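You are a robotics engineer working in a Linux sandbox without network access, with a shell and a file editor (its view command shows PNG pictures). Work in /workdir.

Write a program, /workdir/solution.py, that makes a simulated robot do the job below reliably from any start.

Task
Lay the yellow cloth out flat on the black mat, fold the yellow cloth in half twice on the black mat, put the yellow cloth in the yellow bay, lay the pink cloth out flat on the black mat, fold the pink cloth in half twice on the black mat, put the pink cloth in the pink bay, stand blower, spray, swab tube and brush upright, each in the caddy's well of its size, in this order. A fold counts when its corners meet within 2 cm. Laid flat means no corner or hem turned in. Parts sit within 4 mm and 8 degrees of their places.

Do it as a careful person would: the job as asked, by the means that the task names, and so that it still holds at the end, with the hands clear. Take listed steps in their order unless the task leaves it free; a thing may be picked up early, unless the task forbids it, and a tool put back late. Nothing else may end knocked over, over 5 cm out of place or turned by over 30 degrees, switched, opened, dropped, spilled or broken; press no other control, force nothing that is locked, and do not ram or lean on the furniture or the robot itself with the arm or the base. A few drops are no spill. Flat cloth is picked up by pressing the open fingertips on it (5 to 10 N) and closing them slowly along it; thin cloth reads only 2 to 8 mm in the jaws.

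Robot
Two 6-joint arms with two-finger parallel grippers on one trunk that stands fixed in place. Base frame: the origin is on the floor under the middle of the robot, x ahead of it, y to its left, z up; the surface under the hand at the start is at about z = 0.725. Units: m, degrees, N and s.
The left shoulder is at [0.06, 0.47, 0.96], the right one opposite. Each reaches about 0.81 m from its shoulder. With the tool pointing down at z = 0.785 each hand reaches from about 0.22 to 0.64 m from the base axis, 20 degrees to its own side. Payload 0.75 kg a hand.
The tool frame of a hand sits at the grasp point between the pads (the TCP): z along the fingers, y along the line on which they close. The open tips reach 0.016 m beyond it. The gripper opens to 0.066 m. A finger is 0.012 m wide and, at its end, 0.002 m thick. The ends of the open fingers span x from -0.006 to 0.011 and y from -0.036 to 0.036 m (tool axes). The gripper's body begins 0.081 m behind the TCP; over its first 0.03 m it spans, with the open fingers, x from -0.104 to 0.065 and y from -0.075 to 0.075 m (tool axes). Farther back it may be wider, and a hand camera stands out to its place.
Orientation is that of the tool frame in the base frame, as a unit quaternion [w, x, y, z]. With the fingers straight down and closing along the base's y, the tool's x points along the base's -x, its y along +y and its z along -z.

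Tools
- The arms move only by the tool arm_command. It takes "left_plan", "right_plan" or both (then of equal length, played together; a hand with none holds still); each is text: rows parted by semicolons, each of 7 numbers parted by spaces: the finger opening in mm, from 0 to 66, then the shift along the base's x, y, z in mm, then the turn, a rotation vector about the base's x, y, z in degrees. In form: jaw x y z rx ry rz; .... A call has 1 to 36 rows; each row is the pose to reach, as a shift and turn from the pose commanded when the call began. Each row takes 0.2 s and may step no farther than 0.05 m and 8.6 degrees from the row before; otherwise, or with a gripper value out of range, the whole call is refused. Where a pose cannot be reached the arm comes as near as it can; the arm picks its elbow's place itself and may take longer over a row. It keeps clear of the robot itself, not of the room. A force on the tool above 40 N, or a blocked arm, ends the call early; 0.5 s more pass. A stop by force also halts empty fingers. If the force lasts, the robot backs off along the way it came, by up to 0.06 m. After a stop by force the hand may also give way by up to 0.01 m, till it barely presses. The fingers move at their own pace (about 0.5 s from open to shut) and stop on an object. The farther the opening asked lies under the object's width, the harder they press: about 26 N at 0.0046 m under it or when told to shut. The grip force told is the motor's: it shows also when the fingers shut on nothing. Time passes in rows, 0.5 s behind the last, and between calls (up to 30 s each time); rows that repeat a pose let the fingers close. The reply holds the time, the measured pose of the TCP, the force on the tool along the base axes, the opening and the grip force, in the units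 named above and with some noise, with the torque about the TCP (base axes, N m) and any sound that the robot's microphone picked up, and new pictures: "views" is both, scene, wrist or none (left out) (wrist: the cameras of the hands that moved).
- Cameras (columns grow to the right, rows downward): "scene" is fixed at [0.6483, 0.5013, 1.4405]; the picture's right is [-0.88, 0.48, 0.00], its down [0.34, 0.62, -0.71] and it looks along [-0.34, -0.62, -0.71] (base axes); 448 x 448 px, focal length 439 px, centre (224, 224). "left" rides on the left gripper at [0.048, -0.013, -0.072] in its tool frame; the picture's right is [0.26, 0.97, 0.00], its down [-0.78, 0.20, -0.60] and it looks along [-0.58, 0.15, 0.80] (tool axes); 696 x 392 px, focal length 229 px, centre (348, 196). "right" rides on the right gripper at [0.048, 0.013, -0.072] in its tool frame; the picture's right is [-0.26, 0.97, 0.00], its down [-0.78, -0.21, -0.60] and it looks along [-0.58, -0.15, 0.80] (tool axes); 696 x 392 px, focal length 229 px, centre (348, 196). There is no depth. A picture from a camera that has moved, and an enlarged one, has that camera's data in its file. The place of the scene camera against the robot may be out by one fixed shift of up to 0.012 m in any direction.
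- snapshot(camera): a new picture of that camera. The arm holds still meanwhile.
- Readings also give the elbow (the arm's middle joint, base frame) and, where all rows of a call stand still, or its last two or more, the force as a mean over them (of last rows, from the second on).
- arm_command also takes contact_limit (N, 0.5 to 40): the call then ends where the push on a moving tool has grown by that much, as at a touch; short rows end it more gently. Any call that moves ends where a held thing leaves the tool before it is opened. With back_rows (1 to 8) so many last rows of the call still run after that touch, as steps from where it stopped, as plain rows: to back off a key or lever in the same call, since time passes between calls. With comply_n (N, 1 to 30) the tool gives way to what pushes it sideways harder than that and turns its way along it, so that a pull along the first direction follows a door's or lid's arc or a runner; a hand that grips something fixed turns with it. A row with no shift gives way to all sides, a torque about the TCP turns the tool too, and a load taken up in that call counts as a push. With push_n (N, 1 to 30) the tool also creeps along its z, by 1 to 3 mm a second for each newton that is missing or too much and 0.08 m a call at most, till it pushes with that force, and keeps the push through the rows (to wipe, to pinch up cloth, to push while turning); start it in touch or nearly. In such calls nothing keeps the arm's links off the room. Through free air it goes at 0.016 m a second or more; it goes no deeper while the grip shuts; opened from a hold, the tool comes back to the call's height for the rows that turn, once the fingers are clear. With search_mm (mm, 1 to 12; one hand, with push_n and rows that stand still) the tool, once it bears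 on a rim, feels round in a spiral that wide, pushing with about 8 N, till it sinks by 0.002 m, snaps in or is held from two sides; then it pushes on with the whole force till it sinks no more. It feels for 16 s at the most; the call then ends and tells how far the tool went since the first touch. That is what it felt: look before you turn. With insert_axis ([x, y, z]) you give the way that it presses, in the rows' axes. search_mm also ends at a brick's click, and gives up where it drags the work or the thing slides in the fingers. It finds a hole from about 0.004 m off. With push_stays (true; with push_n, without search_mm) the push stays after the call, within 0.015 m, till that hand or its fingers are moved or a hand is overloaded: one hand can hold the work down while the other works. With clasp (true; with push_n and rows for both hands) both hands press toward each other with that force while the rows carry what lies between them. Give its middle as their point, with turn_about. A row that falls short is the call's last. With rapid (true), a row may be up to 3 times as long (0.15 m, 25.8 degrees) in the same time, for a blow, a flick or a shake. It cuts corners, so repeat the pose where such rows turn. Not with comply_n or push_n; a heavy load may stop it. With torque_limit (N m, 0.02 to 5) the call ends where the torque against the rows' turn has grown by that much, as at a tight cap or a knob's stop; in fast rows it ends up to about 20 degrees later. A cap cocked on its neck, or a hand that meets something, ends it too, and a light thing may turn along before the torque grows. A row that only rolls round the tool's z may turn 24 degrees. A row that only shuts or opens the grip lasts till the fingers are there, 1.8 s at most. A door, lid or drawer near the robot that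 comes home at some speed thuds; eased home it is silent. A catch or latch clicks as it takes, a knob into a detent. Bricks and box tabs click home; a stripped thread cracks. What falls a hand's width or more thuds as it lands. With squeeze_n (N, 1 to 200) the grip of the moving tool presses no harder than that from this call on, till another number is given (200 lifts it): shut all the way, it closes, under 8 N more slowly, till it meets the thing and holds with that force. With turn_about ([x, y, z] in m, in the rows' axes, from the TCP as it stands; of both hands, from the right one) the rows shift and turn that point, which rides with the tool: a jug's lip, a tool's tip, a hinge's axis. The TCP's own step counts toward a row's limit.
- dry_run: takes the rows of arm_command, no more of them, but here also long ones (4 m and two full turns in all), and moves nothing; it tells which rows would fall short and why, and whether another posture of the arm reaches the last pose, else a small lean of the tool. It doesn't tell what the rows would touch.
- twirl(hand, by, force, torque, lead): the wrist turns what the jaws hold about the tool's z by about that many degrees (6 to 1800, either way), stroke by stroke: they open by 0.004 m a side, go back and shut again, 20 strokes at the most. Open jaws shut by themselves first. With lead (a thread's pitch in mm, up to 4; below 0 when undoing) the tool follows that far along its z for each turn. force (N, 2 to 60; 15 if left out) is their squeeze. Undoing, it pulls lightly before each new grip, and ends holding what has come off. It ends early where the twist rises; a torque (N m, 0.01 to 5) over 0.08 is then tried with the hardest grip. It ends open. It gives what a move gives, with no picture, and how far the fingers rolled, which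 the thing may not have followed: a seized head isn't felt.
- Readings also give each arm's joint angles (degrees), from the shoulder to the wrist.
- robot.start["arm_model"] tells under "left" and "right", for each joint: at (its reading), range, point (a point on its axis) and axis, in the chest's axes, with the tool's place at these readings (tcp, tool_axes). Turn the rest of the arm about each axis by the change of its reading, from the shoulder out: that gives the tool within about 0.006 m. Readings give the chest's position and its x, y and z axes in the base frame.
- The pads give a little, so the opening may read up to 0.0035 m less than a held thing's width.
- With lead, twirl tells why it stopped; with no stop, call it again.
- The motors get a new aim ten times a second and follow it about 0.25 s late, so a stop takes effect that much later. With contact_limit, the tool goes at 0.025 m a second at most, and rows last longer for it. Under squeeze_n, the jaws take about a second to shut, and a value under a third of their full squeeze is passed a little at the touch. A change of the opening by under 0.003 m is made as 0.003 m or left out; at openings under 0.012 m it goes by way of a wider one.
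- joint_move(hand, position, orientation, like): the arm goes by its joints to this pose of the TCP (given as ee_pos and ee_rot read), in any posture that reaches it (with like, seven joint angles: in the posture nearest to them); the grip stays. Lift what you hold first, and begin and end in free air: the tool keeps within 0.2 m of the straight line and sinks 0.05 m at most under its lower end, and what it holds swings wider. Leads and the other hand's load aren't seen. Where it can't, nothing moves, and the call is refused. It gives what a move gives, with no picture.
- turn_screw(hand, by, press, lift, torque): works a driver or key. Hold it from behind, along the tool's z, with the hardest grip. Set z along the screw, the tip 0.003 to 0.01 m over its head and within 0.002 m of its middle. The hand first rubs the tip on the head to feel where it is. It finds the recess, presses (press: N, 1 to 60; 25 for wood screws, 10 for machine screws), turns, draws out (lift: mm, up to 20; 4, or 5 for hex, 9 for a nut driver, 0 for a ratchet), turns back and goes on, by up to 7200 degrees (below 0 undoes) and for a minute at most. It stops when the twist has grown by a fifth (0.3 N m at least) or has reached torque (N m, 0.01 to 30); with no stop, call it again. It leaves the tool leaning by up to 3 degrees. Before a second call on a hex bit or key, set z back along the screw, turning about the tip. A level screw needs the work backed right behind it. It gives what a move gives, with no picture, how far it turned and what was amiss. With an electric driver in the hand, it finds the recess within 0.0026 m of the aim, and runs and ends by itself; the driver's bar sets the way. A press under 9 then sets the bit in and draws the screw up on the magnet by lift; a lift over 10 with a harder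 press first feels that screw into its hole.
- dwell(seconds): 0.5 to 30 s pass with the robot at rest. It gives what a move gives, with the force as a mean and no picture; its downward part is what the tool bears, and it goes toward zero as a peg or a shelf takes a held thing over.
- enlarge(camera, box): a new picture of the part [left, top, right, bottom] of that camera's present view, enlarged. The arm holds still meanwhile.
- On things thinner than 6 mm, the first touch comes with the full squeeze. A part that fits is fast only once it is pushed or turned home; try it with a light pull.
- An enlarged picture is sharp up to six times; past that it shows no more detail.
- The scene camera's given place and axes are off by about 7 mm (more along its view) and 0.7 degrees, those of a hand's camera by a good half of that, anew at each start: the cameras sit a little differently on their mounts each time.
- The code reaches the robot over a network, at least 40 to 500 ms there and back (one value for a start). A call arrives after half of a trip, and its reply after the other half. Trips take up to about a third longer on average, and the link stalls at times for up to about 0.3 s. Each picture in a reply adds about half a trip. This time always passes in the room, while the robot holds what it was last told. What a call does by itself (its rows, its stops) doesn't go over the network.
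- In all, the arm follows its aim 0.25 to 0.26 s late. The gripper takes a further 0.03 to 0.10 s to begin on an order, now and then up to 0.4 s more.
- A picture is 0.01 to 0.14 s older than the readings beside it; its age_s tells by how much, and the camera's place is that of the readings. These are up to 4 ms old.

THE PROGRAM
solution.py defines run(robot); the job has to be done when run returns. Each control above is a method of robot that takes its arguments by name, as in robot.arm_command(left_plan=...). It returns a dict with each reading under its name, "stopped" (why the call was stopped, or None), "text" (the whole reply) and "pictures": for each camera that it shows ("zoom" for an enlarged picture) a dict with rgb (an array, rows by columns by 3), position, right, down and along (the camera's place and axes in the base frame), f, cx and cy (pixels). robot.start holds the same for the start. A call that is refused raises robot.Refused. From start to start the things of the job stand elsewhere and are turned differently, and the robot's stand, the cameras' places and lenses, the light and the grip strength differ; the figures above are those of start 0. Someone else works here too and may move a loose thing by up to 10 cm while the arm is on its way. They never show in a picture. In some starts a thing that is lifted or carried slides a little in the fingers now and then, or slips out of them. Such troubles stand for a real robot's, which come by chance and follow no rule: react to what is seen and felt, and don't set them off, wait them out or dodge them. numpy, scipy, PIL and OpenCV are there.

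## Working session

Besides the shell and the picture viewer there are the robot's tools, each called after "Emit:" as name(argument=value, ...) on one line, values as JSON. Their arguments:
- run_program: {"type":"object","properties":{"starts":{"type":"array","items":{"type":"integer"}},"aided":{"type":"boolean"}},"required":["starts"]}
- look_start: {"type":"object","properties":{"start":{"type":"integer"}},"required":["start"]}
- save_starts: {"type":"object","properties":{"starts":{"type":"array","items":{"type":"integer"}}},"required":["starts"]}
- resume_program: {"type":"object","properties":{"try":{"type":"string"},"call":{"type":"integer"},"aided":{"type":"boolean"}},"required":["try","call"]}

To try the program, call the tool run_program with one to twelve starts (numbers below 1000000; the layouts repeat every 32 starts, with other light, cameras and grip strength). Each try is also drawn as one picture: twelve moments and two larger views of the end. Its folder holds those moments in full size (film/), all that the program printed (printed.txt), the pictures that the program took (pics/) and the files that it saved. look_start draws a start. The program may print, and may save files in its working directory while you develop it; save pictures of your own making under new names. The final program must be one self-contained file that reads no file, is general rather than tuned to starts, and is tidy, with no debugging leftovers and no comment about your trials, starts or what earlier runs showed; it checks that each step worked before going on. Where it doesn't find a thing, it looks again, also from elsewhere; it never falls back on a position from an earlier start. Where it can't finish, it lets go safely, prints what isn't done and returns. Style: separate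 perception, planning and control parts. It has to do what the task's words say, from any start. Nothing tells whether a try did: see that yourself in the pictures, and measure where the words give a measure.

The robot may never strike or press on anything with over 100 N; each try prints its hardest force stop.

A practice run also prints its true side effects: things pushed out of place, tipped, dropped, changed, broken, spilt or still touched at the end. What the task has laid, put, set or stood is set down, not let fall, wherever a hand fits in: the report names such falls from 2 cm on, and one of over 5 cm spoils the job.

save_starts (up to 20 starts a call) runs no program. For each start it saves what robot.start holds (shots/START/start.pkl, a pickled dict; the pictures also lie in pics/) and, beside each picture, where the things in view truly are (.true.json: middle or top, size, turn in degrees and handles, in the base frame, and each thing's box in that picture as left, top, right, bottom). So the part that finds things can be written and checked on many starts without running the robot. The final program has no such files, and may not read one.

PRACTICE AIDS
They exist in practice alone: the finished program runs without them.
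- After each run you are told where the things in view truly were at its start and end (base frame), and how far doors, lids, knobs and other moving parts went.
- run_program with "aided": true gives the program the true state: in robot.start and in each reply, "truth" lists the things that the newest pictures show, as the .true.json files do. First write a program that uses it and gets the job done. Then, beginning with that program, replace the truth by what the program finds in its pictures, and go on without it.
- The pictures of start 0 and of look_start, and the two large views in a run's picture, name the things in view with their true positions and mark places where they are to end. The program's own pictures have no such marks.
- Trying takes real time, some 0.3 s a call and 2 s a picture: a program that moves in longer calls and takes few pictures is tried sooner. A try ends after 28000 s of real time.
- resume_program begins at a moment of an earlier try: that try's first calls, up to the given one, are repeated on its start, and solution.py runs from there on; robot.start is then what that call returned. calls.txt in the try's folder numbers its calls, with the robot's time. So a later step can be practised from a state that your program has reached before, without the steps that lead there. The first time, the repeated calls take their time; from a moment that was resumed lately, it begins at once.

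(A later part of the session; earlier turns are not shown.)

```bash
cd /workdir && python3 dev/tr.py 087; grep -h "\] packet\|\] strip" runs/087*/dbg.txt | cut -c1-150 | head -80
```

```text
1204  44:y28>R(2.7,8.1) 66:y37>R(1.9,1.6) 89:y98>H(2.4,2.4)Out 112:y92i0/13,1/12 128:y94i2/11 137:y97=4>FOLD1 155:y52[[2,-8,11],[33,-11,1]] 157:y52[[2,-8,11],[33,-11,1]]>R!left(2.4,2.7) 179:y95>H(2.2,2.7)Out 205:y97i0/9 215:y98i=7>FOLD1 234:y53[[-1,11,6],[-37,-9,1]] REL31/33 263:y27 REL30/31 265:y27 REL30/31>R(2.4,3.0) 287:y40>R(1.9,6.2) 306:y51>H(2.4,3.2)Out 333:y62>H(1.9,4.6)Out 357:y63>R(2.4,2.2)!left 382:y39>D(7.3) 400:y40>R(3.8,1.9) 421:y35>R(3.2,1.9) 442:y52>R(2.4,3.0) 461:y60>R(2.4,1.9)!left 479:y36>R(2.2,2.2) 499:y61>R(1.6,3.8) 520:y47>R(2.2,3.0) 543:y41>D(2.7) 560:y48>R(1.6,1.9) 584:y56>R(3.0,2.7) 604:y44>R(3.2,1.6) 627:y68>H(2.7,2.7)Out 650:y79i1/47,1/46,1/32,1/34=47>H(3.0,1.9)Out 675:y77i1/47,1/42,1/25,0/9,1/14=50>H(3.5,2.4)Out UNFINISHED
1205  44:y28>R(4.0,2.6) 71:y48>H(2.4,2.0)Out 99:y80>H(7.3,2.6)Out 125:y94i0/18 137:y94i=8>H(2.6,2.9)Out 162:y97i0/26,0/10,0/10 182:y98i0/10=23>Hmiss 194:y93i0/24,0/20,1/11,1/11 222:y97i=25>H(2.2,2.4)Out 245:y98i0/20 255:y98i0/15 264:y98=11>FOLD1 279:y50[[10,-6,10],[1,-14,23]] 281:y50[[10,-6,10],[1,-14,23]]>R(6.4,2.6) 299:y95>H(2.2,2.6)Out 325:y85i0/34,1/22,1/23,1/30,0/10 360:y91i0/11,0/26,1/11=26>H(2.9,2.4)Out 382:y96i0/12 391:y96i0/10 401:y96=7>FOLD1 415:y49[[8,-3,11],[-3,-3,25]] REL33/35 448:y27 REL34/35 450:y27 REL34/35>D(3.3) 465:y31[[0,-5,18],[-29,-24,4]]>R(2.6,2.9) 486:y32[[8,-17,4],[-25,-18,8]]>R(2.6,3.5) 509:y41>R(2.4,3.7) 528:y54>R(2.6,4.0) 548:y55>H(2.2,8.6)!leftOut 577:y37>R!reachmiss 586:y37>R(3.7,2.2) 609:y83>H(2.4,2.4)Out 636:y90>R(2.2,2.2) 658:y82>H(3.1,2.9)Out 678:y91>R(2.4,2.9) 696:y74>H(2.9,3.3)Out 719:y90i0/53,1/23,1/19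,0/10=53>R!F(2.4,2.9)!left 745:y57>D(2.6) UNFINISHED
1206  44:y28>R(6.2,2.7) 67:y45>R(1.9,2.4) 89:y81>H(2.4,2.4)Out 114:y86i1/23,1/22,1/26,1/24 151:y87i1/29,1/15,1/25,1/22=29>H(3.8,3.0)Out 179:y83i0/44,0/30,1/27,1/31=44>H(2.2,2.7)Out 201:y88i0/29,1/24,1/24,1/22,1/22 244:y86i1/20,1/24=34>H(2.4,2.7)Out 269:y77i0/49,0/36,0/38,0/43,1/26=49>H(2.2,2.4)Out 294:y86i1/26,1/23,1/22,1/22 325:y87i1/25,1/24=30>H(3.0,2.4)Out 351:y85i0/50,0/30,0/30,1/25,1/21=50>R(1.9,2.4) 371:y83>H(1.9,2.2)Out 394:y92i0/33,1/27,0/9,0/10,1/13 440:y95i0/16,0/12 456:y94=20>H(1.9,1.9)Out 481:y88i0/22,1/19,1/19,1/19 519:y90i1/12,0/11,1/15 546:y90=20>H(1.9,2.7)Out 571:y90i1/24,1/22,0/9,1/10 602:y93i0/15 614:y94=26>R(2.2,2.7) 634:y95>H(2.2,1.9)Out 659:y94i0/21,0/19 679:y94i0/16,1/9,1/10 707:y93=13>FOLD1 723:y50[[9,15,13],[26,-37,20]] 725:y50[[9,15,13],[26,-37,20]]>R(4.3,4.1) 745:y46[[-3,7,5],[25,-7,17]]>H(8.6,1.9)Out UNFINISHED
1207  44:y28>R(4.2,3.2) 65:y40>R(3.9,3.1) 85:y33>R(3.0,2.3) 109:y37>R(3.0,2.3) 126:y63>R(2.0,2.5) 147:y64>R(1.7,2.3) 168:y77>H(2.6,2.0)Out 193:y95i0/13 202:y96i=9>FOLD1 216:y50[[-1,0,11],[-19,0,14]] REL27/28 247:y27 REL27/29 REL18/23(2.0) 281:y38>R(2.1,2.6) 302:y44>R(3.9,2.7) 322:y81>H(2.0,2.1)Out 349:y94i0/10,0/10 365:y96i=7>FOLD1 380:y51[[2,4,15],[-24,0,14]] REL24/24 409:y26 REL24/24 REL20/22(3.4) 447:y37[[-29,-21,2],[33,-22,5]]>H(2.6,7.8)Out 468:y55>H(1.7,3.0)Out 496:y62>H(2.3,3.6)Out 523:y78>H(2.3,2.3)Out 549:y84i0/34,0/32,1/24,1/26,1/11 587:y89i0/12,1/17=32>H(7.7,2.5)Out 616:y92i0/16 628:y94i=7>H(2.5,2.7)Out 658:y87i1/27,1/20,1/17,1/18 691:y88i1/14,1/11=25>H(2.9,4.9)Out 717:y88i0/21,1/17,1/16 741:y91i1/10,0/12=24>H(3.5,1.8)Out UNFINISHED
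1208  44:y28>D(1.9) 60:y43>R(2.2,2.2) 81:y50>R(3.3,2.2) 101:y46>D(1.9) 114:y38>R(2.2,2.2) 138:y47>R(2.6,2.2) 158:y96>H(1.9,2.6)Out 187:y96i0/14,0/10,0/11,1/10,1/9 229:y98i=10>FOLD1 244:y51[[0,0,0],[0,1,8]] REL10/12 274:y26 REL9/10 REL18/19 REL14/15 REL20/21(3.3) 328:y36[[0,0,0],[0,0,0]]>H(7.0,3.0)Out 353:y63>H(1.9,1.9)Out 384:y90i0/33,0/32,0/10 415:y95i0/15 427:y93=17>Hmiss 443:y91i0/40,1/16,0/10,0/19=40>H(1.5,3.0)Out 469:y95i0/24,0/21,0/14,0/9 495:y98i=14>FOLD1 514:y49[[5,0,3],[-1,5,6]] REL25/25 549:y26 REL26/26 REL25/25 REL25/25 579:p27>D(2.2) 596:p61>R(4.1,1.9) 621:p56>H(7.8,2.6)Out 644:p75>R(1.9,1.9) 667:p85>H(1.9,1.9)Out 698:p98i0/13 709:p99i=8>FOLD1 728:p50[[0,8,10],[-4,-5,12]] REL24/24 763:p28 REL25/26 UNFINISHED
1209  44:y28>D(4.2) 60:y42>H(2.4,2.8)Out 90:y75>R(2.0,2.5) 109:y98>H(2.2,2.5)Out 140:y99i=8>FOLD1 159:y50[[-3,-2,7],[-6,-5,14]] REL132/132 190:y33[[-2,-9,12],[-16,14,1]] 192:y33[[-2,-9,12],[-16,14,1]]>R(2.9,2.8) 211:y37>R(2.1,2.7) 235:y37>R(2.7,1.7) 257:y26>R(2.2,2.0) 286:y56>R(1.7,2.0)!left 310:y37>R(2.4,4.1) 333:y50>H(2.4,7.7)Out 362:y45>H(2.5,1.8)Out 389:y93i0/31,0/13 409:y94i0/10,0/17=27>H(2.0,2.1)Out 437:y97i0/17,0/12 456:y98i=8>FOLD1 476:y50[[11,-17,9],[7,20,15]] 480:y50[[11,-17,9],[7,20,15]]>R(2.0,2.7) 499:y95>H(2.5,2.0)Out 523:y97i0/12,0/9 541:y98i=8>FOLD1 562:y50[[0,0,0],[-3,-7,13]] REL159/159 590:y32[[-4,0,5],[2,-2,10]] 592:y32[[-4,0,5],[2,-2,10]]>R(2.0,4.5) 613:y63>R(2.2,2.2) 632:y86>H(2.0,2.7)Out UNFINISHED UNFINISHED
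1210  46:y28>R(4.2,8.0) 71:y54>R!left(0.0,3.2)miss 87:y54>H(3.2,2.6)Out 114:y88i1/15,0/10,1/15,1/11,1/11 156:y91i1/10,1/11 174:y94=7>H(1.8,4.8)Out 203:y94i0/16,1/10 220:y95i0/11,1/9 238:y96=5>FOLD1 253:y50[[4,-6,5],[1,-5,9]] REL98/99 281:y28[[1,-6,5],[-8,19,5]] 283:y28[[1,-6,5],[-8,19,5]]>R(3.8,7.4) 304:y27>R(2.8,4.8) 326:y26>R(3.2,4.2) 346:y28>D(4.0) 362:y41[[-17,14,4],[26,-7,12]]>H(3.6,3.0)Out 386:y47[[32,8,7],[0,0,0]]>H(2.8,8.2)Out 413:y93>R(10.0,2.4) 432:y81>H(2.4,2.6)Out 460:y87i0/29,1/17,1/18,1/16 493:y92i0/17,0/12=35>R(3.2,1.8) 515:y74>R(1.8,2.2) 536:y79>H(2.2,2.4)Out 561:y90i0/31,0/10 577:y92i0/21,0/9 593:y93=15>H(2.0,2.4)Out 622:y94i0/22,0/15,0/9 647:y95i0/11 658:y96=19>H(2.4,2.8)Out 684:y94i0/21,0/11 UNFINISHED
1211  44:y28>R(4.6,3.0) 66:y44>Rmiss 79:y44>R(2.5,1.8) 99:y73>H(2.5,2.3)Out 127:y96i=8>FOLD1 142:y49[[-3,-3,11],[-6,-7,16]] REL171/171 174:y31[[0,-2,9],[-11,-1,3]] 176:y31[[0,-2,9],[-11,-1,3]]>R(3.5,3.7) 200:y30>R(2.8,3.0) 220:y42>R(2.1,2.3) 241:y94>H(2.1,2.3)Out 267:y87i1/22,1/13,1/16 293:y91i1/12,1/14,1/10 316:y93=11>FOLD1 335:y48[[9,-9,3],[-25,1,3]] 337:y48[[9,-9,3],[-25,1,3]]>Rmiss 350:y50[[8,-13,3],[0,0,0]]>Rmiss 363:y48[[1,-21,9],[0,0,0]]>R(3.9,2.5) 385:y48[[6,13,2],[-22,5,1]]>Rmiss 397:y49[[4,13,1],[0,0,0]]>D(2.5) 412:y44>R(1.8,2.8) 434:y39[[0,0,0],[-35,-18,2]]>R(1.8,4.8) 455:y45>R(1.8,4.6) 479:y26>R(1.8,2.5) 499:y35>D(2.3) 514:y39>R(5.5,2.8) 537:y46>R(3.0,1.8) 556:y41>R(2.3,3.7) 578:y44>R(1.8,3.7) 606:y30>D(2.3) 624:y39>R(4.1,3.5) 642:y54>R(2.5,2.5) 663:y68>R(2.3,2.5) 683:y90>R(2.5,2.1) 702:y70>H(2.3,1.8)Out 727:y78i0/43,0/29,0/30,0/40,0/22=43>R(1.6,2.1) 749:y66>R(2.1,2.5) UNFINISHED
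1212  44:y28>R(3.6,2.8) 65:y41>R(2.0,2.5) 83:y97>H(2.0,2.2)Out 107:y78i1/43,0/46,1/22,0/14,1/28=46>H(2.9,2.4)Out 133:y77>H(2.4,2.9)Out 158:y85i0/33,1/17,1/25,1/26 191:y87i2/29,2/32,2/27=32>H(2.4,2.2)Out 218:y79>H(8.4,9.0)Out 244:y78>H(2.9,2.5)Out 268:y79i1/49,1/50,1/27=50>H(8.7,3.2)Out 294:y81i1/34,1/34,1/36,1/29=39>H(2.5,2.8)Out 318:y80>H(2.9,2.5)Out 343:y76>D(2.2) 357:y54>H(4.1,7.6)Out 382:y76>Hmiss 396:y72>H(2.7,6.9)Out 422:y84i0/39,1/27,1/28,1/28,0/9=39>H(8.7,3.6)Out 449:y75>H(2.4,8.1)Out 474:y75>H(7.8,4.2)Out 497:y77>H(2.8,2.2)Out 520:y82i0/40,0/40,1/28,1/29=40>H(2.7,4.3)Out 543:y77i1/48,1/39,0/54,1/50,1/44=54>H(3.4,8.4)Out 571:y79>H(8.4,4.8)Out 600:y77i1/44,0/54,1/39,1/42=56>H(2.9,2.7)Out 624:y82i0/46,0/43,1/26,1/29,1/27=46>H(8.3,8.8)Out 646:y77>D(2.8) 660:y47>R(3.4,2.5) 680:y56>R(2.4,2.2) UNFINISHED!F!left UNFINISHED
1213  46:y28>D(0.7)miss 61:y28>R(3.5,1.8) 88:y35>R(2.1,2.1) 107:y51>H(2.4,2.1)Out 132:y77>H(0.0,0.3)miss 149:y70>H(0.0,2.1)miss 160:y67>R(1.8,3.5) 179:y71>Hmiss 194:y68>D(2.4) 207:y55>H(2.8,2.4)Out 232:y56>R!left(0.0,3.2)miss 247:y57>Rmiss 259:y53>R(1.8,3.2) 278:y67>R(1.8,2.1) 299:y69>H(2.4,2.1)Out 324:y73>H(2.4,2.8)Out 352:y85>H(3.5,3.2)Out 378:y76>H(2.4,2.1)Out 406:y83>H(3.2,2.4)Out 432:y83i0/34,1/29,1/27,1/29!reach 466:y93i0/16,0/12,1/14,0/11=16>H(2.8,1.8)Out 492:y84i1/31,1/31,1/34,1/30 524:y86i0/23,1/29=32>H!reachmiss!reach!reach 535:y86i1/31,0/29,1/28,1/28 568:y86i1/25=35>H(8.0,2.4)Out 593:y76>H(3.8,2.4)Out 615:y85>H(8.8,2.8)Out 639:y75>D(3.2) 656:y38>R(1.8,1.8) 678:y61>R(1.8,2.4) UNFINISHED
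1214  44:y28>R(4.7,3.8) 65:y38>R(2.0,2.3) 84:y36>R(2.2,3.8) 105:y54>R(2.9,2.2) 126:y70>Hmiss 141:y66>H(2.9,1.8)Out 171:y81i0/37,0/41,1/18,0/29,1/22=45>H(1.8,2.5)Out 200:y93i0/26 210:y94i0/21 220:y95=20>H(8.3,2.3)Out 249:y93i0/20,0/14,0/14 276:y96i=13>FOLD1 293:y50[[5,-7,4],[2,-15,20]] 295:y50[[5,-7,4],[2,-15,20]]>R(3.2,2.3) 313:y52>Hmiss 328:y51>H(2.0,2.9)Out 356:y48>R(2.2,2.3) 379:y60>R(2.0,2.5) 399:y82>R(0.5,2.5)miss 412:y80>R(2.9,2.3) 433:y80>R(3.1,2.0) 455:y79>H(2.5,2.7)Out 481:y80i1/40,0/22,1/17,1/18,1/26=40>H(3.4,1.8)Out 508:y85i0/42,0/26,0/11,1/19,1/13=42>Hmiss 519:y81i0/46,0/34,1/20,1/25,0/11=46>H(3.4,3.4)Out 549:y77i0/46,0/39,1/37,1/34,1/17=50>H(2.3,3.1)Out 572:y85i1/32,1/23,1/32,0/10,1/9 613:y86i1/26,1/26=33>H(9.5,3.1)Out 642:y75>H(3.2,2.9)Out 670:y85i0/39,1/34,0/30,1/26=39>H(6.7,3.1)Out 695:y77i0/70,1/47,1/35,0/50=70>H(2.7,7.0)Out 721:y77>D(2.0) UNFINISHED
1215  44:y28>R(5.0,3.4) 67:y55>H(2.3,2.7)Out 95:y91i1/17,0/9,1/11 121:y95i1/12 130:y94=10>FOLD1 148:y50[[-1,12,10],[-6,4,15]] REL22/35 182:y26 REL17/24 190:y26 REL17/22 192:y26 REL17/22>R(8.4,2.7) 213:y80>R(2.7,2.1) 234:y90>H(2.3,2.3)Out 261:y94i0/52=52>R(2.5,1.9) 283:y75>H(2.5,2.3)Out 309:y92i0/45,0/11,0/14=45>R(2.1,2.7) 332:y81>H(2.5,2.5)Out 359:y96i0/23,0/16,0/13 385:y98i0/9 394:y98=8>FOLD1 410:y50[[-2,-6,10],[-3,-3,15]] REL156/156 439:y33[[-3,1,2],[-1,-2,6]] 441:y33[[-3,1,2],[-1,-2,6]]>Rmiss 454:y33[[-5,3,4],[0,-5,7]]>R(2.3,3.8) 474:y55>R(2.9,2.7) 495:y74>Hmiss 507:y72>H(2.3,2.5)Out 537:y94i0/18,0/12,0/10 564:y97i=8>FOLD1 581:y51[[-8,-3,14],[0,-2,17]] REL13/16 616:y27 REL14/17 REL9/18(1.9) 650:y46>R(1.7,2.7) 671:y70>H(2.1,2.5)!leftOut 696:y36>R(2.9,3.4) UNFINISHED
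[155 291s] strip [126.4, 263.6, 145.6, 255.6] dent bulge blunt skew margin [7.0, 4.4, 11.2, 6.1, 17.7]
[234 445s] strip [135.5, 258.2, 122.1, 260.5] dent bulge blunt skew margin [2.9, 7.7, 4.0, 3.6, 17.8]
[263 495s] packet [137.0, 130.3, 141.6, 134.0] face ([130.1, 131.8, 139.0, 125.5], [3.4, -1.3]) bad
[279 482s] strip [129.3, 268.8, 123.8, 258.7] dent bulge blunt skew margin [2.2, 3.3, 13.5, 1.0, 15.5]
[415 735s] strip [128.0, 267.1, 130.2, 253.7] dent bulge blunt skew margin [2.0, 4.9, 3.1, 3.6, 18.8]
[448 782s] packet [137.9, 145.6, 126.6, 129.8] face ([136.0, 120.4, 128.2, 106.9], [-0.8, 25.6]) bad
[723 1229s] strip [123.3, 275.7, 133.5, 259.5] dent bulge blunt skew margin [19.7, 10.0, 25.7, 10.1, 14.7]
[216 374s] strip [123.9, 263.7, 134.0, 253.3] dent bulge blunt skew margin [1.8, 3.8, 4.0, 8.1, 18.6]
[247 421s] packet [133.6, 137.4, 129.3, 128.7] face ([123.3, 134.9, 123.4, 128.6], [0.7, 2.5]) NEAT
[380 660s] strip [131.0, 261.4, 125.4, 252.9] dent bulge blunt skew margin [1.9, 5.5, 9.0, 10.5, 13.7]
[409 709s] packet [133.0, 131.8, 131.1, 128.8] face ([120.8, 122.5, 124.1, 121.1], [0.5, 9.6]) NEAT
[244 432s] strip [129.1, 261.9, 131.6, 257.4] dent bulge blunt skew margin [1.4, 1.3, 3.1, 1.4, 21.4]
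[274 480s] packet [134.7, 128.5, 128.9, 129.3] face ([124.6, 127.7, 130.0, 127.5], [-1.6, 1.0]) NEAT
[514 892s] strip [131.4, 258.8, 131.5, 256.3] dent bulge blunt skew margin [4.4, 1.7, 6.6, 1.2, 17.6]
[549 945s] packet [135.5, 130.3, 128.7, 126.7] face ([130.0, 127.9, 122.1, 126.3], [-0.3, 2.0]) NEAT
[728 1260s] strip [128.3, 265.5, 131.6, 258.5] dent bulge blunt skew margin [6.0, 3.8, 9.2, 0.6, 17.1]
[763 1314s] packet [134.6, 137.7, 134.9, 143.1] face ([128.9, 127.0, 124.2, 141.0], [1.2, 9.5]) bad
[159 318s] strip [130.3, 261.0, 132.5, 260.3] dent bulge blunt skew margin [1.3, 1.9, 5.4, 0.2, 18.6]
[190 381s] packet [161.4, 186.5, 119.3, 141.5] face ([131.1, 165.0, 83.5, 139.4], [-10.4, 16.8]) bad
[476 949s] strip [128.1, 276.8, 131.8, 256.0] dent bulge blunt skew margin [2.5, 2.3, 17.3, 5.5, 12.8]
[562 1128s] strip [126.9, 263.9, 125.4, 256.8] dent bulge blunt skew margin [3.0, 3.6, 8.4, 3.3, 20.4]
[590 1181s] packet [143.0, 187.6, 128.9, 130.8] face ([129.0, 176.5, 79.3, 141.0], [1.9, 11.9]) bad
[253 470s] strip [127.2, 264.6, 132.3, 251.5] dent bulge blunt skew margin [1.9, 3.9, 7.2, 0.0, 20.9]
[281 521s] packet [133.1, 147.9, 129.2, 126.4] face ([125.2, 125.2, 122.6, 125.5], [4.2, 21.5]) bad
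[142 245s] strip [124.1, 262.9, 127.3, 251.6] dent bulge blunt skew margin [3.5, 7.8, 8.6, 7.7, 23.0]
[174 294s] packet [138.3, 184.3, 129.4, 135.3] face ([142.5, 178.6, 129.4, 143.0], [2.6, 9.7]) bad
[335 573s] strip [115.5, 265.1, 133.1, 251.9] dent bulge blunt skew margin [13.1, 14.2, 5.8, 7.5, 16.9]
[293 520s] strip [129.5, 268.4, 129.1, 258.7] dent bulge blunt skew margin [11.6, 2.4, 15.9, 0.2, 14.3]
[148 265s] strip [131.4, 265.7, 131.3, 256.2] dent bulge blunt skew margin [4.4, 1.6, 11.6, 3.0, 16.8]
[182 322s] packet [133.5, 136.2, 131.6, 130.7] face ([131.1, 121.3, 128.5, 114.0], [3.6, 14.3]) bad
[190 339s] packet [133.6, 135.1, 130.6, 129.9] face ([124.3, 117.1, 130.7, 128.4], [-0.4, 17.5]) bad
[410 761s] strip [134.0, 260.1, 135.9, 257.4] dent bulge blunt skew margin [1.6, 2.4, 6.9, 1.1, 19.3]
[439 811s] packet [146.3, 186.6, 131.3, 135.8] face ([143.8, 172.8, 132.8, 139.5], [1.4, 10.0]) bad
[581 1087s] strip [131.1, 262.6, 133.6, 258.0] dent bulge blunt skew margin [2.1, 1.9, 6.7, 4.8, 19.9]
[616 1149s] packet [136.7, 125.3, 136.5, 131.7] face ([133.7, 124.7, 126.8, 128.9], [2.6, 0.8]) NEAT
```

```bash
cd /workdir && cat dev/mont.py | head -30; python3 dev/mont.py 300 6 087_1212:83,107,133,158,218,244,268,294,318,343,382,422,449,474,497,520,543,571
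```

```text
"""mont.py size cols RUN:n,n,... : the planning picture at those calls"""
import cv2,glob,numpy as np,sys
H=int(sys.argv[1]); cols=int(sys.argv[2]); ims=[]
for a in sys.argv[3:]:
    r,ns=a.split(':')
    for n in ns.split(','):
        for f in sorted(glob.glob(f'/workdir/runs/{r.replace("_","_start")}/d/{int(n):03d}_*.png'))[-1:]:
            im=cv2.imread(f); im=np.clip(im*1.3,0,255).astype(np.uint8); m=min(im.shape[:2]); im=cv2.resize(im[:m,:m],(H,H),interpolation=cv2.INTER_AREA)
            cv2.putText(im,r[-3:]+' '+f.split('/')[-1][:-4],(2,11),0,0.45,(255,255,0),1); ims.append(im)
while len(ims)%cols: ims.append(np.zeros((H,H,3),np.uint8))
cv2.imwrite('/workdir/view/a.png',np.vstack([np.hstack(ims[i:i+cols]) for i in range(0,len(ims),cols)]))
```

View /workdir/view/a.png

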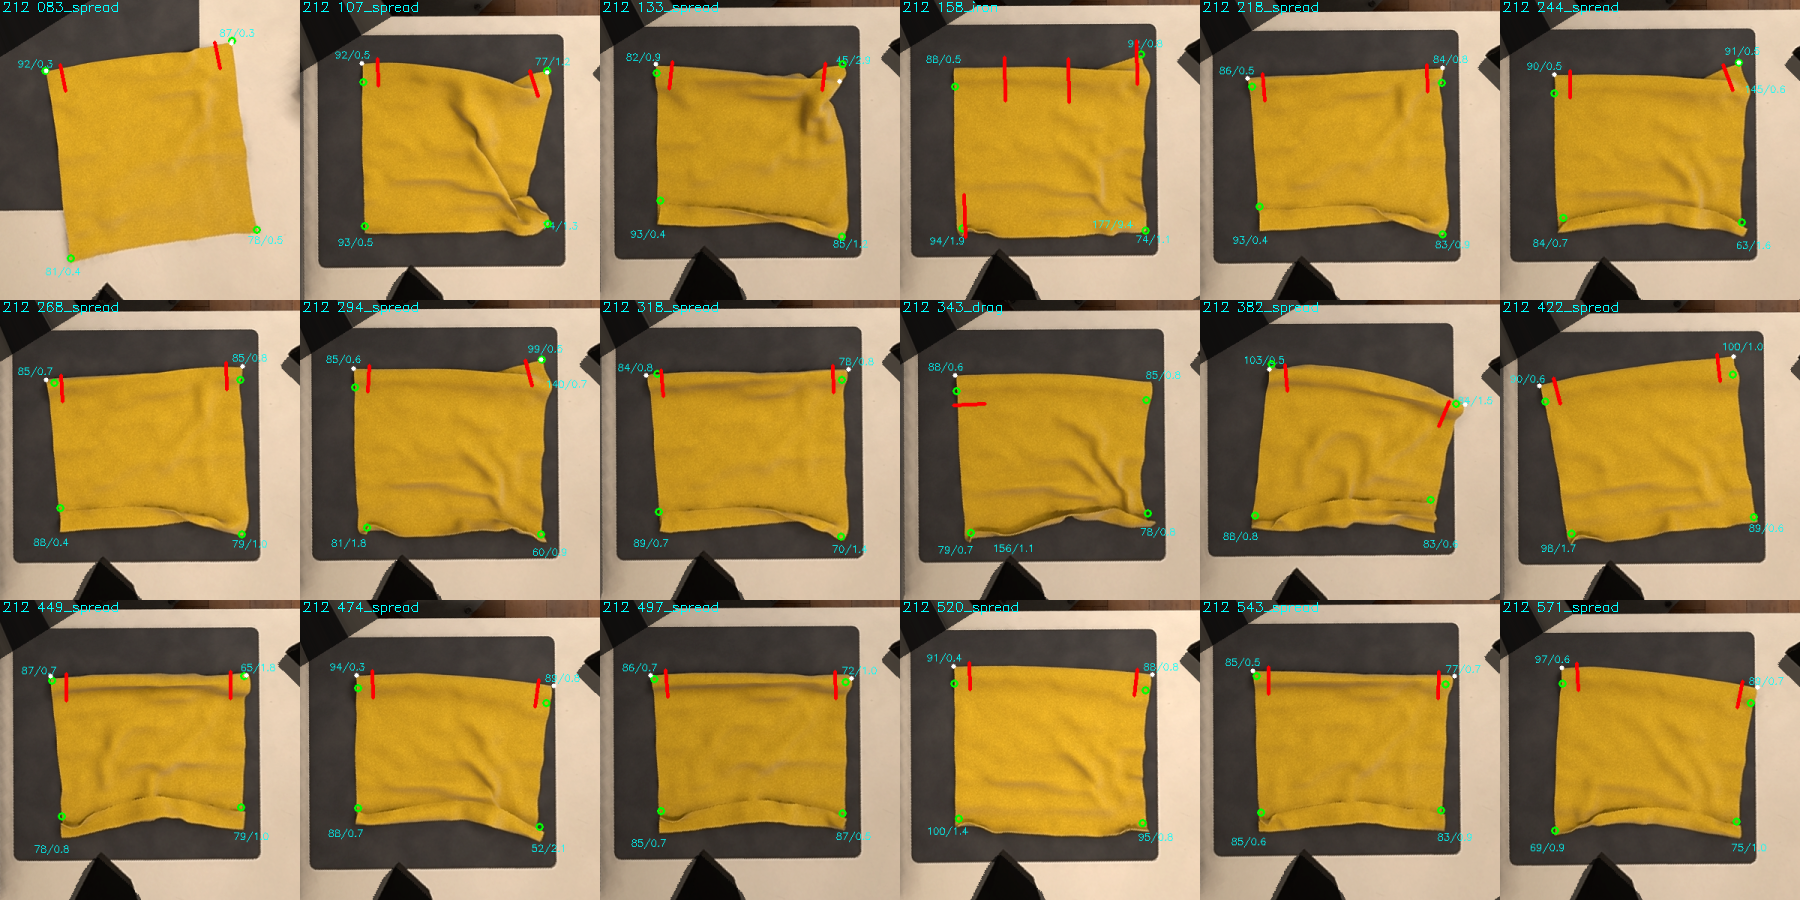

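```bash
cd /workdir && python3 dev/mont.py 300 6 087_1206:89,114,151,179,201,244,269,294,325,351,371,394,440,456,481,546,571,614
```

```text
(no output)
```

View /workdir/view/a.png

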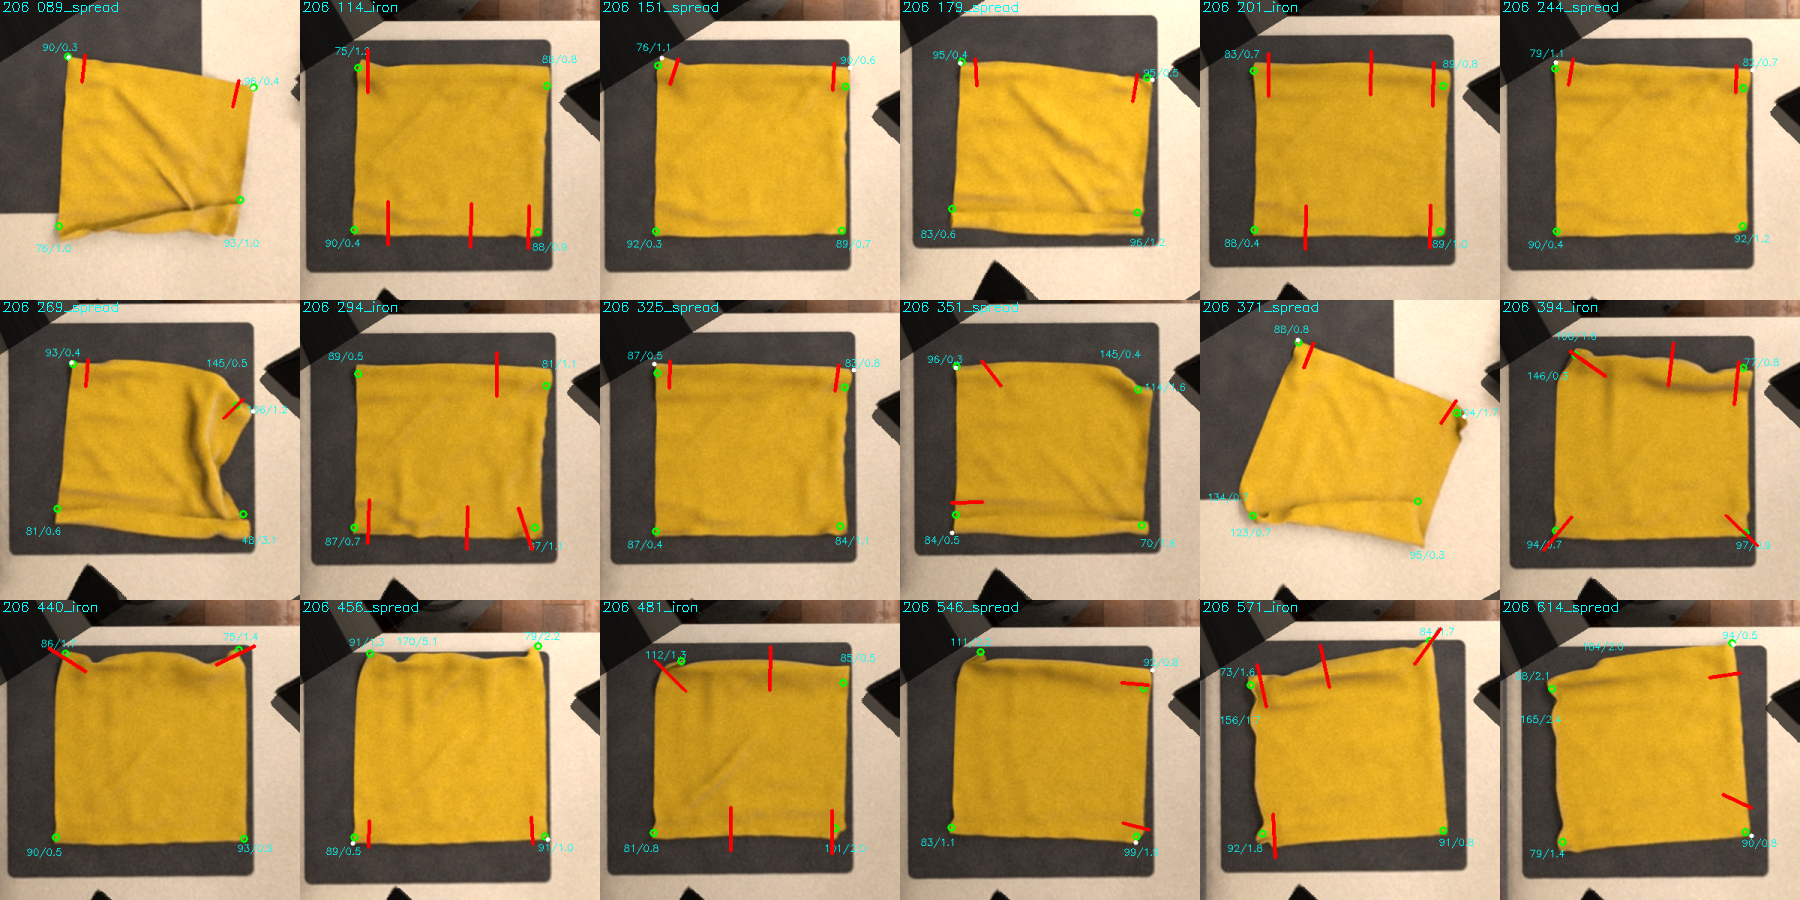

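```bash
cd /workdir && sed -n 1,60p src/a_geometry.py; sed -n '/^class Kinematics/,$p' src/a_geometry.py; cat src/c_planning.py
```

```text
"""Lays out, folds and stows two cloths, then stands four tools in the caddy's wells.

Parts: geometry and kinematics, perception, planning, control, and the job itself.
All places are in the base frame (m), corrected by a calibration that the program
makes at the start from the outlines of the mat and the bays.
"""
import itertools
import re
from dataclasses import dataclass, field, replace

import cv2
import numpy as np
from scipy import ndimage
from scipy.optimize import least_squares
from scipy.spatial.transform import Rotation

HANDS = ("left", "right")

# Sizes of the things of the job.
TABLE_Z = 0.725
MAT_Z = 0.727
MAT_SIZE = np.array([0.3085, 0.3285])
CLOTH_Z = 0.729
BAY_Z = 0.7295
BAY_PITCH = 0.168
BAY_FRAME_INSIDE = 0.135
CADDY_BOX = np.array([[-0.17, -0.138], [0.17, 0.086]])
CADDY_TOP = 0.753
CLOTH_SIDE = 0.254

# Sizes of the gripper.
TIP_REACH = 0.016
FULL_OPEN = 66.0
# The hand as balls (x, y, z in the tool frame, radius).
HAND_BALLS = np.array([(0, 0, -0.01, 0.03), (0, -0.025, -0.055, 0.03), (0, 0.025, -0.055, 0.03), (0, -0.05, -0.1, 0.035),
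                       (0, 0.05, -0.1, 0.035), (-0.075, 0, -0.105, 0.038), (-0.03, 0, -0.11, 0.04), (0.04, 0, -0.09, 0.03),
                       (0, 0, -0.15, 0.045), (0, 0, -0.21, 0.045)])


# --------------------------------------------------------------------------------------
# Geometry and kinematics
# --------------------------------------------------------------------------------------
UP = np.array([0.0, 0.0, 1.0])


def norm(v):
    return float(np.linalg.norm(v))


def unit(v):
    v = np.asarray(v, float)
    return v / max(norm(v), 1e-12)


def at_height(xy, z):
    return np.array([xy[0], xy[1], z], float)


def heading(v):
    return float(np.degrees(np.arctan2(v[1], v[0])))
class Kinematics:
    """One arm: a base turn, a shoulder and an elbow in one plane, and a spherical wrist."""

    MOVING = [0, 1, 3, 4, 5, 6]

    def __init__(self, model, chest):
        at = np.radians(model["at"])[self.MOVING]
        points = np.array(model["point"])[self.MOVING] + chest
        self.limits = np.radians(model["range"])[self.MOVING]
        self.shoulder, elbow, wrist = points[1], points[2], points[4]
        self.upper, self.fore = norm(elbow - self.shoulder), norm(wrist - elbow)
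        self.hand = norm(np.array(model["tcp"]) + chest - wrist)
        self.bend = np.arccos(unit(elbow - self.shoulder)[2]) - at[1]
        self.sense = np.sign(model["axis"][0][2])

    def forward(self, q):
        base = turn([0, 0, self.sense * q[0]])
        fore = base @ turn([0, q[1] + q[2], 0])
        axes = fore @ turn([0, 0, self.sense * q[3]]) @ turn([0, q[4], 0]) @ turn([0, 0, self.sense * q[5]])
        upper = base @ [np.sin(q[1] + self.bend), 0, np.cos(q[1] + self.bend)]
        return Pose(self.shoulder + self.upper * upper + self.fore * fore[:, 2] + self.hand * axes[:, 2], axes)

    def inverse(self, pose):
        """Joint angles with the elbow up and the wrist bent down, and the length that the arm has to spare."""
        reach = pose.p - self.hand * pose.R[:, 2] - self.shoulder
        span, swing = norm(reach), np.arctan2(reach[1], reach[0])
        inner = np.arccos(np.clip((self.upper ** 2 + span ** 2 - self.fore ** 2) / (2 * self.upper * span), -1, 1))
        outer = np.arccos(np.clip((self.fore ** 2 + span ** 2 - self.upper ** 2) / (2 * self.fore * span), -1, 1))
        slope = np.arccos(reach[2] / span)
        wrist = (turn([0, 0, swing]) @ turn([0, slope + outer, 0])).T @ pose.R
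        roll = np.arctan2(wrist[1, 2], wrist[0, 2])
        pitch = np.arccos(np.clip(wrist[2, 2], -1, 1))
        spin = np.arctan2(wrist[2, 1], -wrist[2, 0])
        shoulder = slope - inner - self.bend
        q = np.array([self.sense * swing, shoulder, slope + outer - shoulder, self.sense * roll, pitch, self.sense * spin])
        lowest = min(slope, self.limits[1, 1] + self.bend)
        elbow = self.upper * np.array([np.sin(lowest), np.cos(lowest)])
        return q, self.fore - norm(np.array([np.hypot(*reach[:2]), reach[2]]) - elbow)

    def reaches(self, pose, spare=0.012):
        """Whether the pose is in reach, away from the joints' ends, the trunk and a straight wrist."""
        q, left_over = self.inverse(pose)
        margin = np.radians([5, 0, 5, 45, 5, 12])
        inside = np.all(q >= self.limits[:, 0] + margin) and np.all(q <= self.limits[:, 1] - margin)
        return bool(left_over >= spare and inside and self.off_trunk(pose) > 0 and q[4] > np.radians(12))

    def off_trunk(self, pose):
        """How much nearer to the trunk and the beam before it the hand and the wrist could come."""
        x, y, z = pose.apply(HAND_BALLS[:, :3]).T
        ahead = np.where((z < 0.9) & (np.abs(y) < 0.35), x - 0.17, np.hypot(x, y) - 0.13)
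        return min(norm((pose.p - self.hand * pose.R[:, 2])[:2]) - 0.235, (ahead - HAND_BALLS[:, 3]).min())


# --------------------------------------------------------------------------------------
# Planning: poses from which to look
# --------------------------------------------------------------------------------------
REST = {"left": Pose(np.array([0.37, 0.49, 1.04]), tool_axes(0)), "right": Pose(np.array([0.37, -0.53, 1.04]), tool_axes(0))}


def radial(arm, place):
    """Heading from the arm's shoulder to a place."""
    return heading(np.asarray(place)[:2] - arm.shoulder[:2])


def within_reach(arm, pose):
    """The pose, drawn toward the shoulder and away from the trunk as far as it takes to reach it."""
    for _ in range(40):
        if arm.off_trunk(pose) < 0:
            pose = pose.shifted([0.005, 0.0, 0.0])
        elif arm.inverse(pose)[1] < 0.015:
            pose = pose.shifted(at_height(-0.01 * direction(radial(arm, pose.p)), 0.0))
        else:
            break
    return pose


def joint_path(arm, start, end, count=8):
    """Poses on the way on which the joints turn evenly, never lower than its ends."""
    start, end = within_reach(arm, start), within_reach(arm, end)
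    first, last = arm.inverse(start)[0], arm.inverse(end)[0]
    poses = [arm.forward(first + share * (last - first)) for share in np.linspace(0, 1, count)]
    return [pose.shifted(max(0.0, min(start.tip[2], end.tip[2]) - pose.tip[2]) * UP) for pose in poses]


def hands_gap(one, other):
    """The least distance between two hands at these poses."""
    apart = np.linalg.norm(one.apply(HAND_BALLS[:, :3])[:, None] - other.apply(HAND_BALLS[:, :3]), axis=2)
    return float((apart - HAND_BALLS[:, 3] - HAND_BALLS[:, 3:]).min())


def in_turns(paths):
    """Two hands' paths as stages: together, or one after the other if they would come too near."""
    if len(paths) < 2:
        return [paths]
    left, right = (paths[hand] for hand in HANDS)
    choices = [(zip(left, right), [paths]),
               ([(pose, right[0]) for pose in left] + [(left[-1], pose) for pose in right], [{"left": left}, {"right": right}]),
               ([(left[0], pose) for pose in right] + [(pose, right[-1]) for pose in left], [{"right": right}, {"left": left}])]
    return max(choices, key=lambda choice: min(0.06, *(hands_gap(*pair) for pair in choice[0])))[1]


def room_to_turn(poses):
    """Shifts that take two hands so far apart that each can turn freely."""
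    across = at_height(poses["left"].p - poses["right"].p, 0.0)
    shift = max(0.0, 0.34 - norm(across)) / 2 * unit(across)
    return {"left": shift, "right": -shift}


def calibration_poses(arm, target):
    """Poses that show the target with the arm's joints at well varied angles."""
    outward = radial(arm, target)
    table = [(0, 5, 0, 0.32), (40, 22, 90, 0.30), (-10, 25, 40, 0.20), (-50, 25, -30, 0.27), (-35, 25, -90, 0.31),
             (5, 22, -100, 0.21), (50, 12, -160, 0.27), (15, 28, 0, 0.33), (-30, 10, 150, 0.24)]
    poses = []
    for yaw, lean, toward, distance in table:
        axes = tool_axes(outward + yaw, lean, outward + toward)
        poses.append(within_reach(arm, Pose(at_height(target, TABLE_Z) - distance * axes[:, 2], axes)))
    return poses


def viewing_pose(arm, sample, points, heights=(0.48, 0.42, 0.36, 0.30)):
    """The pose whose camera sees most of the points past the open fingers, and most
    squarely from above. `sample` is any view of that camera with open fingers."""
    free, camera = sample.free(8), sample.calibration.camera_in_tool(sample.camera)
    free[:6] = free[-6:] = free[:, :6] = free[:, -6:] = False
    middle, size = points.mean(axis=0), np.array(free.shape[::-1]) - 1
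    outward, found = radial(arm, middle), []
    sights = [np.append((np.array([column, row]) - sample.centre) / sample.f, 1.0)
              for column in (250, 300, 350, 400, 450) for row in (60, 90, 120, 160)]
    for yaw, lean in itertools.product(range(-60, 61, 20), range(-10, 41, 10)):
        axes = tool_axes(outward + yaw, lean, outward)
        for sight, height in itertools.product(sights, heights):
            ray = unit(axes @ camera.R @ sight)
            if ray[2] < -0.6:
                eye = Pose(middle + ray * height / ray[2], axes @ camera.R)
                columns, rows = np.clip(sample.project(points, eye)[0], 0, size).astype(int).T
                merit = 4 * free[rows, columns].mean() - np.arccos(-ray[2]) - 0.001 * abs(yaw) - 0.2 * height
                found.append((merit, eye))
    for _, eye in sorted(found, key=lambda entry: -entry[0]):
        if arm.reaches(eye @ camera.inverse()):
            return eye @ camera.inverse()
    raise Unfinished("no pose was found from which to look")
```

```bash
cd /workdir && for s in 1209 1210 1211 1215 1207 1208 1205 1204; do echo $s; awk '/\] strip/{f=1} f&&/closing error|\] shut/{print} /\] packet/{f=0} /spread merit/{f=0} /REL/&&f{print;f=0}' runs/087_start$s/dbg.txt | cut -c1-150; done; grep -h -A1 "bay face" runs/087*/dbg.txt | cut -c1-150
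```

```text
1209
[169 336s] closing error {'right': ([1.2, -0.2, 2.1], [-0.2, 14.0, -2.2])}
[169 336s] shut {'right': ([443, -241, 729], [-1.4, -3.8, 8.8], 2.2)}
[181 362s] REL [[-20, 121, 3], [-33, 128, 6], [-25, 110, 16]] max 132 [0.438, -0.087, 0.733] 0.754
[568 1139s] closing error {'right': ([-1.7, 1.3, 2.0], [0.5, 14.0, -2.2])}
[568 1139s] shut {'right': ([437, -242, 729], [-3.1, -4.7, 9.4], 2.0)}
[579 1158s] REL [[12, -159, 0], [2, -5, 11], [-2, -6, 15]] max 159 [0.439, -0.088, 0.734] 0.763
1210
[261 485s] closing error {'right': ([2.6, 3.5, 3.6], [0.9, 14.0, -2.2])}
[261 485s] shut {'right': ([346, -191, 731], [-0.3, -3.9, 8.7], 2.8)}
[272 502s] REL [[1, -5, 6], [-8, 16, 8], [-67, -63, 13]] max 99 [0.348, -0.019, 0.733] 0.747
1211
[151 258s] closing error {'right': ([4.5, -2.0, 2.3], [1.1, 14.0, -2.2])}
[151 258s] shut {'right': ([490, -197, 729], [-2.0, -3.2, 6.2], 7.1)}
[164 276s] REL [[-15, -4, 4], [7, -171, 4], [-5, -4, 12]] max 171 [0.494, -0.04, 0.735] 0.765
1215
[158 281s] closing error {'right': ([4.7, -2.1, 2.5], [0.6, 14.0, -2.2])}
[158 281s] shut {'right': ([502, -199, 730], [-1.9, -3.0, 8.1], 2.7)}
[171 302s] REL [[-4, 5, 3], [3, 1, 5], [-19, -1, 29]] max 35 [0.489, -0.019, 0.733] 0.757
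[418 775s] closing error {'right': ([1.2, -7.2, 2.1], [-0.0, 14.0, -2.2])}
[418 775s] shut {'right': ([496, -202, 729], [-3.0, -6.0, 11.3], 2.7)}
[429 792s] REL [[26, -154, 5], [-2, -5, 9], [-6, -5, 9]] max 156 [0.497, -0.034, 0.733] 0.758
[590 1101s] closing error {'right': ([5.3, -1.4, 2.3], [0.4, 14.0, -2.2])}
[590 1101s] shut {'right': ([498, -198, 729], [-2.8, -5.6, 8.9], 2.5)}
[604 1128s] REL [[1, -1, 3], [2, 12, 4], [3, 5, 15]] max 16 [0.487, -0.012, 0.732] 0.75
1207
[224 386s] closing error {'right': ([1.9, -0.6, 2.7], [1.1, 14.0, -2.2])}
[224 386s] shut {'right': ([488, -195, 730], [-3.2, -4.5, 9.4], 2.9)}
[239 406s] REL [[-18, 21, 4], [-3, 1, 10], [-18, 10, 19]] max 28 [0.487, -0.011, 0.733] 0.754
[387 670s] closing error {'right': ([6.6, 1.6, 4.6], [-0.3, 14.0, -2.2])}
[387 670s] shut {'right': ([487, -188, 732], [-0.9, -4.4, 6.5], 4.9)}
[399 692s] REL [[2, 1, 8], [-22, 1, 8], [-7, -6, 18]] max 24 [0.486, -0.011, 0.733] 0.749
1208
[253 445s] closing error {'right': ([2.7, 0.7, 2.8], [0.2, 14.0, -2.2])}
[253 445s] shut {'right': ([396, -192, 730], [-2.1, -4.9, 9.6], 8.5)}
[264 462s] REL [[-2, 2, 0], [-7, -3, 4], [-3, -8, 7]] max 12 [0.397, -0.021, 0.731] 0.746
[523 905s] closing error {'right': ([2.8, 0.5, 3.3], [-0.1, 14.0, -2.2])}
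[523 905s] shut {'right': ([399, -189, 730], [-0.9, -4.3, 9.8], 2.6)}
[536 923s] REL [[22, 1, 3], [25, 0, 5], [17, -4, 5]] max 25 [0.397, -0.017, 0.732] 0.748
[737 1274s] closing error {'right': ([1.7, 3.3, 4.1], [0.5, 14.0, -2.2])}
[737 1274s] shut {'right': ([484, -188, 731], [-1.7, -3.4, 9.4], 3.0)}
[752 1294s] REL [[7, 23, 0], [3, 0, 2], [6, 6, 9]] max 24 [0.489, -0.01, 0.732] 0.749
1205
[426 751s] closing error {'right': ([9.2, 1.0, 7.1], [0.9, 14.0, -2.2])}
[426 751s] shut {'right': ([456, -245, 734], [-0.5, -3.9, 10.3], 3.5)}
[439 769s] REL [[-20, 17, 2], [6, -4, 11], [-27, -9, 13]] max 35 [0.438, -0.067, 0.734] 0.771
1204
[240 456s] closing error {'right': ([-2.4, -0.8, 2.0], [-0.6, 14.0, -2.2])}
[240 456s] shut {'right': ([401, -190, 729], [-4.0, -5.9, 15.3], 2.7)}
[252 475s] REL [[-13, -13, 0], [-13, -1, 4], [-31, -3, 10]] max 33 [0.399, -0.021, 0.733] 0.748
[262 446s] bay face None
[262 446s] REL [[-17, 7, 7], [-1, 0, 9], [-17, 1, 16]] max 23 [0.553, -0.372, 0.735] 0.75
--
[423 733s] bay face None
[423 733s] REL [[-19, 1, 8], [0, 0, 9], [-3, -11, 17]] max 22 [0.551, -0.367, 0.735] 0.751
--
[286 501s] bay face [114.7, 119.1, 129.0, 109.2]
[286 501s] REL [[11, 11, 0], [11, 10, 1], [3, -6, 1]] max 19 [0.389, -0.369, 0.733] 0.749
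--
[296 516s] bay face [126.6, 125.6, 120.3, 110.0]
[296 516s] REL [[1, 0, 1], [-13, -5, 3], [-11, -7, 4]] max 15 [0.388, -0.365, 0.733] 0.749
--
[307 533s] bay face [131.2, 122.5, 112.8, 122.4]
[307 533s] REL [[1, 0, 1], [-19, 5, 3], [-18, 3, 4]] max 21 [0.387, -0.361, 0.734] 0.749
--
[564 970s] bay face [128.1, 117.2, 123.8, 108.0]
[564 970s] REL [[23, 6, 0], [24, 7, 2], [21, -5, 5]] max 25 [0.394, -0.375, 0.734] 0.75
--
[575 986s] bay face [128.9, 126.6, 125.2, 121.7]
[575 986s] REL [[22, 8, 1], [25, -2, 2], [20, 2, 9]] max 25 [0.393, -0.367, 0.734] 0.751
--
[629 1174s] bay face None
[629 1174s] REL [[-1, 2, 5], [-3, 7, 7], [-5, -2, 17]] max 18 [0.558, -0.375, 0.734] 0.754
```

```bash
cd /workdir && ls dev | tr '\n' ' '; ls *.md notes* 2>/dev/null; grep -l "fold" dev/x*.py | tr '\n' ' '; for f in dev/x1[0-9].py dev/x2[4-9].py dev/x3*.py; do echo "== $f $(grep -c . $f) $(grep -h -m1 '"""\|^def ' $f | cut -c1-100) | $(grep -h '^def \|^class ' $f | cut -d'(' -f1 | tr '\n' ' ')"; done; ls runs | cut -c1-3 | uniq -c | tr '\n' ' '
```

```text
__pycache__ _x.py base.py build.py crop.py dbg.py ed.py film.py fr.py gfit.py gfit2.py gr.py gr2.py hem.npy last.sh lg.py locks m.py mont.py ov.py par.py pk.py pnp.pkl pnp.py pnp2.pkl rows.py runs.py seq.py sol.py src_064 src_067 src_073 src_075 src_080 src_083 src_086 src_087 stack.py t1.py t10.py t11.py t12.py t13.py t14.py t15.py t16.py t17.py t18.py t19.py t2.py t20.py t21.py t22.py t23.py t24.py t25.py t26.py t27.py t3.py t30.py t31.py t32.py t33.py t4.py t40.py t41.py t42.py t43.py t44.py t45.py t46.py t47.py t48.py t49.py t5.py t50.py t51.py t6.py t7.py t8.py t9.py tr.py x1.py x10.py x11.py x12.py x13.py x14.py x15.py x16.py x17.py x18.py x19.py x2.py x20.py x21.py x22.py x23.py x24.py x25.py x26.py x27.py x28.py x29.py x3.py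 x30.py x31.py x32.py x33.py x34.py x35.py x36.py x37.py x38.py x39.py x4.py x40.py x41.py x42.py x43.py x44.py x45.py x46.py x5.py x6.py x7.py x8.py x9.py xl2.py xl3.py xl4.py xlib.py dev/x13.py dev/x14.py dev/x15.py dev/x16.py dev/x18.py dev/x19.py dev/x20.py dev/x21.py dev/x32.py dev/x38.py dev/x39.py dev/x41.py dev/x44.py dev/xlib.py == dev/x10.py 32 def run(robot): | def run 
== dev/x11.py 18 def run(robot): | def run 
== dev/x12.py 28 def cycle(rig,near,kind,opening,m,rel): | def cycle def run 
== dev/x13.py 20 def fold1(rig,near,kind,opening,m,short,apex,zend=0.014): | def fold1 def run 
== dev/x14.py 20 def midfold(rig,opening,inset,lean,sweep): | def midfold def run 
== dev/x15.py 16 def fold2(rig,opening,force,off,lean,sweep): | def fold2 def run 
== dev/x16.py 5 def run(robot): | def run 
== dev/x17.py 17 def run(robot): | def run 
== dev/x18.py 22 def fold2(rig,frac,apex,short,roll,sweep=0.035): | def fold2 def run 
== dev/x19.py 19 def carry(rig,colour,opening,high,short): | def carry def run 
== dev/x24.py 18 def sides(colour): | def sides def run 
== dev/x25.py 19 def peek(rig,name,hand='right'): | def peek def last_strip def run 
== dev/x26.py 24 def fingers_at(arm,place,z,yaw=None): | def fingers_at def iron def run 
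== dev/x27.py 22 def trial(job,strip,opening,tilt,force,outside,drift): | def trial def run 
== dev/x28.py 19 def smooth(job,q,k,tilt,inset=0.05): | def smooth def run 
== dev/x29.py 7 def run(robot): | def run 
== dev/x3.py 18 def run(robot): | def run 
== dev/x30.py 18 def sides(job,name): | def sides def run 
== dev/x31.py 34 def sides(job,name): | def sides def rub def trial def run 
== dev/x32.py 32 def sides(job,name): | def sides def rub def trial def run 
== dev/x33.py 26 def hem_grasps(table, hand, shape, handle, hem): | def hem_grasps def mat_lay def sweep_off def run 
== dev/x34.py 5 def run(robot): | def run 
== dev/x35.py 6 def run(robot): | def run 
== dev/x36.py 25 def spat(job,places,tilt,opening,slide,force=3.0,close_run=0.004): | def spat def run 
== dev/x37.py 11 def run(robot): | def run 
== dev/x38.py 8 def run(robot): | def run 
== dev/x39.py 15 def run(robot): | def run 
      1 003       3 004       1 005       1 006       1 007       1 008       1 009       6 010       1 011       1 012       1 013       6 014       1 015       1 016       1 017       1 018       1 019       1 020       1 021       1 022       1 023       1 024       1 025       1 026       1 027       1 028       1 029       1 030       1 031       1 032       1 033       1 034       1 035       1 036       1 037       1 038       1 039       1 040       1 041       1 042       6 043       4 044       1 045       6 046       4 047       6 048       6 049       8 050       1 051       1 052       1 053       1 054       1 055       1 056       8 057       1 058       1 059       1 060       1 061       1 062       1 063       1 064      12 065       1 066       1 067       1 068       1 069       1 070      12 071       1 072       1 073      12 074      12 075      12 076       1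 077       1 078       1 079       1 080      12 081       1 082       1 083      12 084       1 085       1 086      12 087 
```

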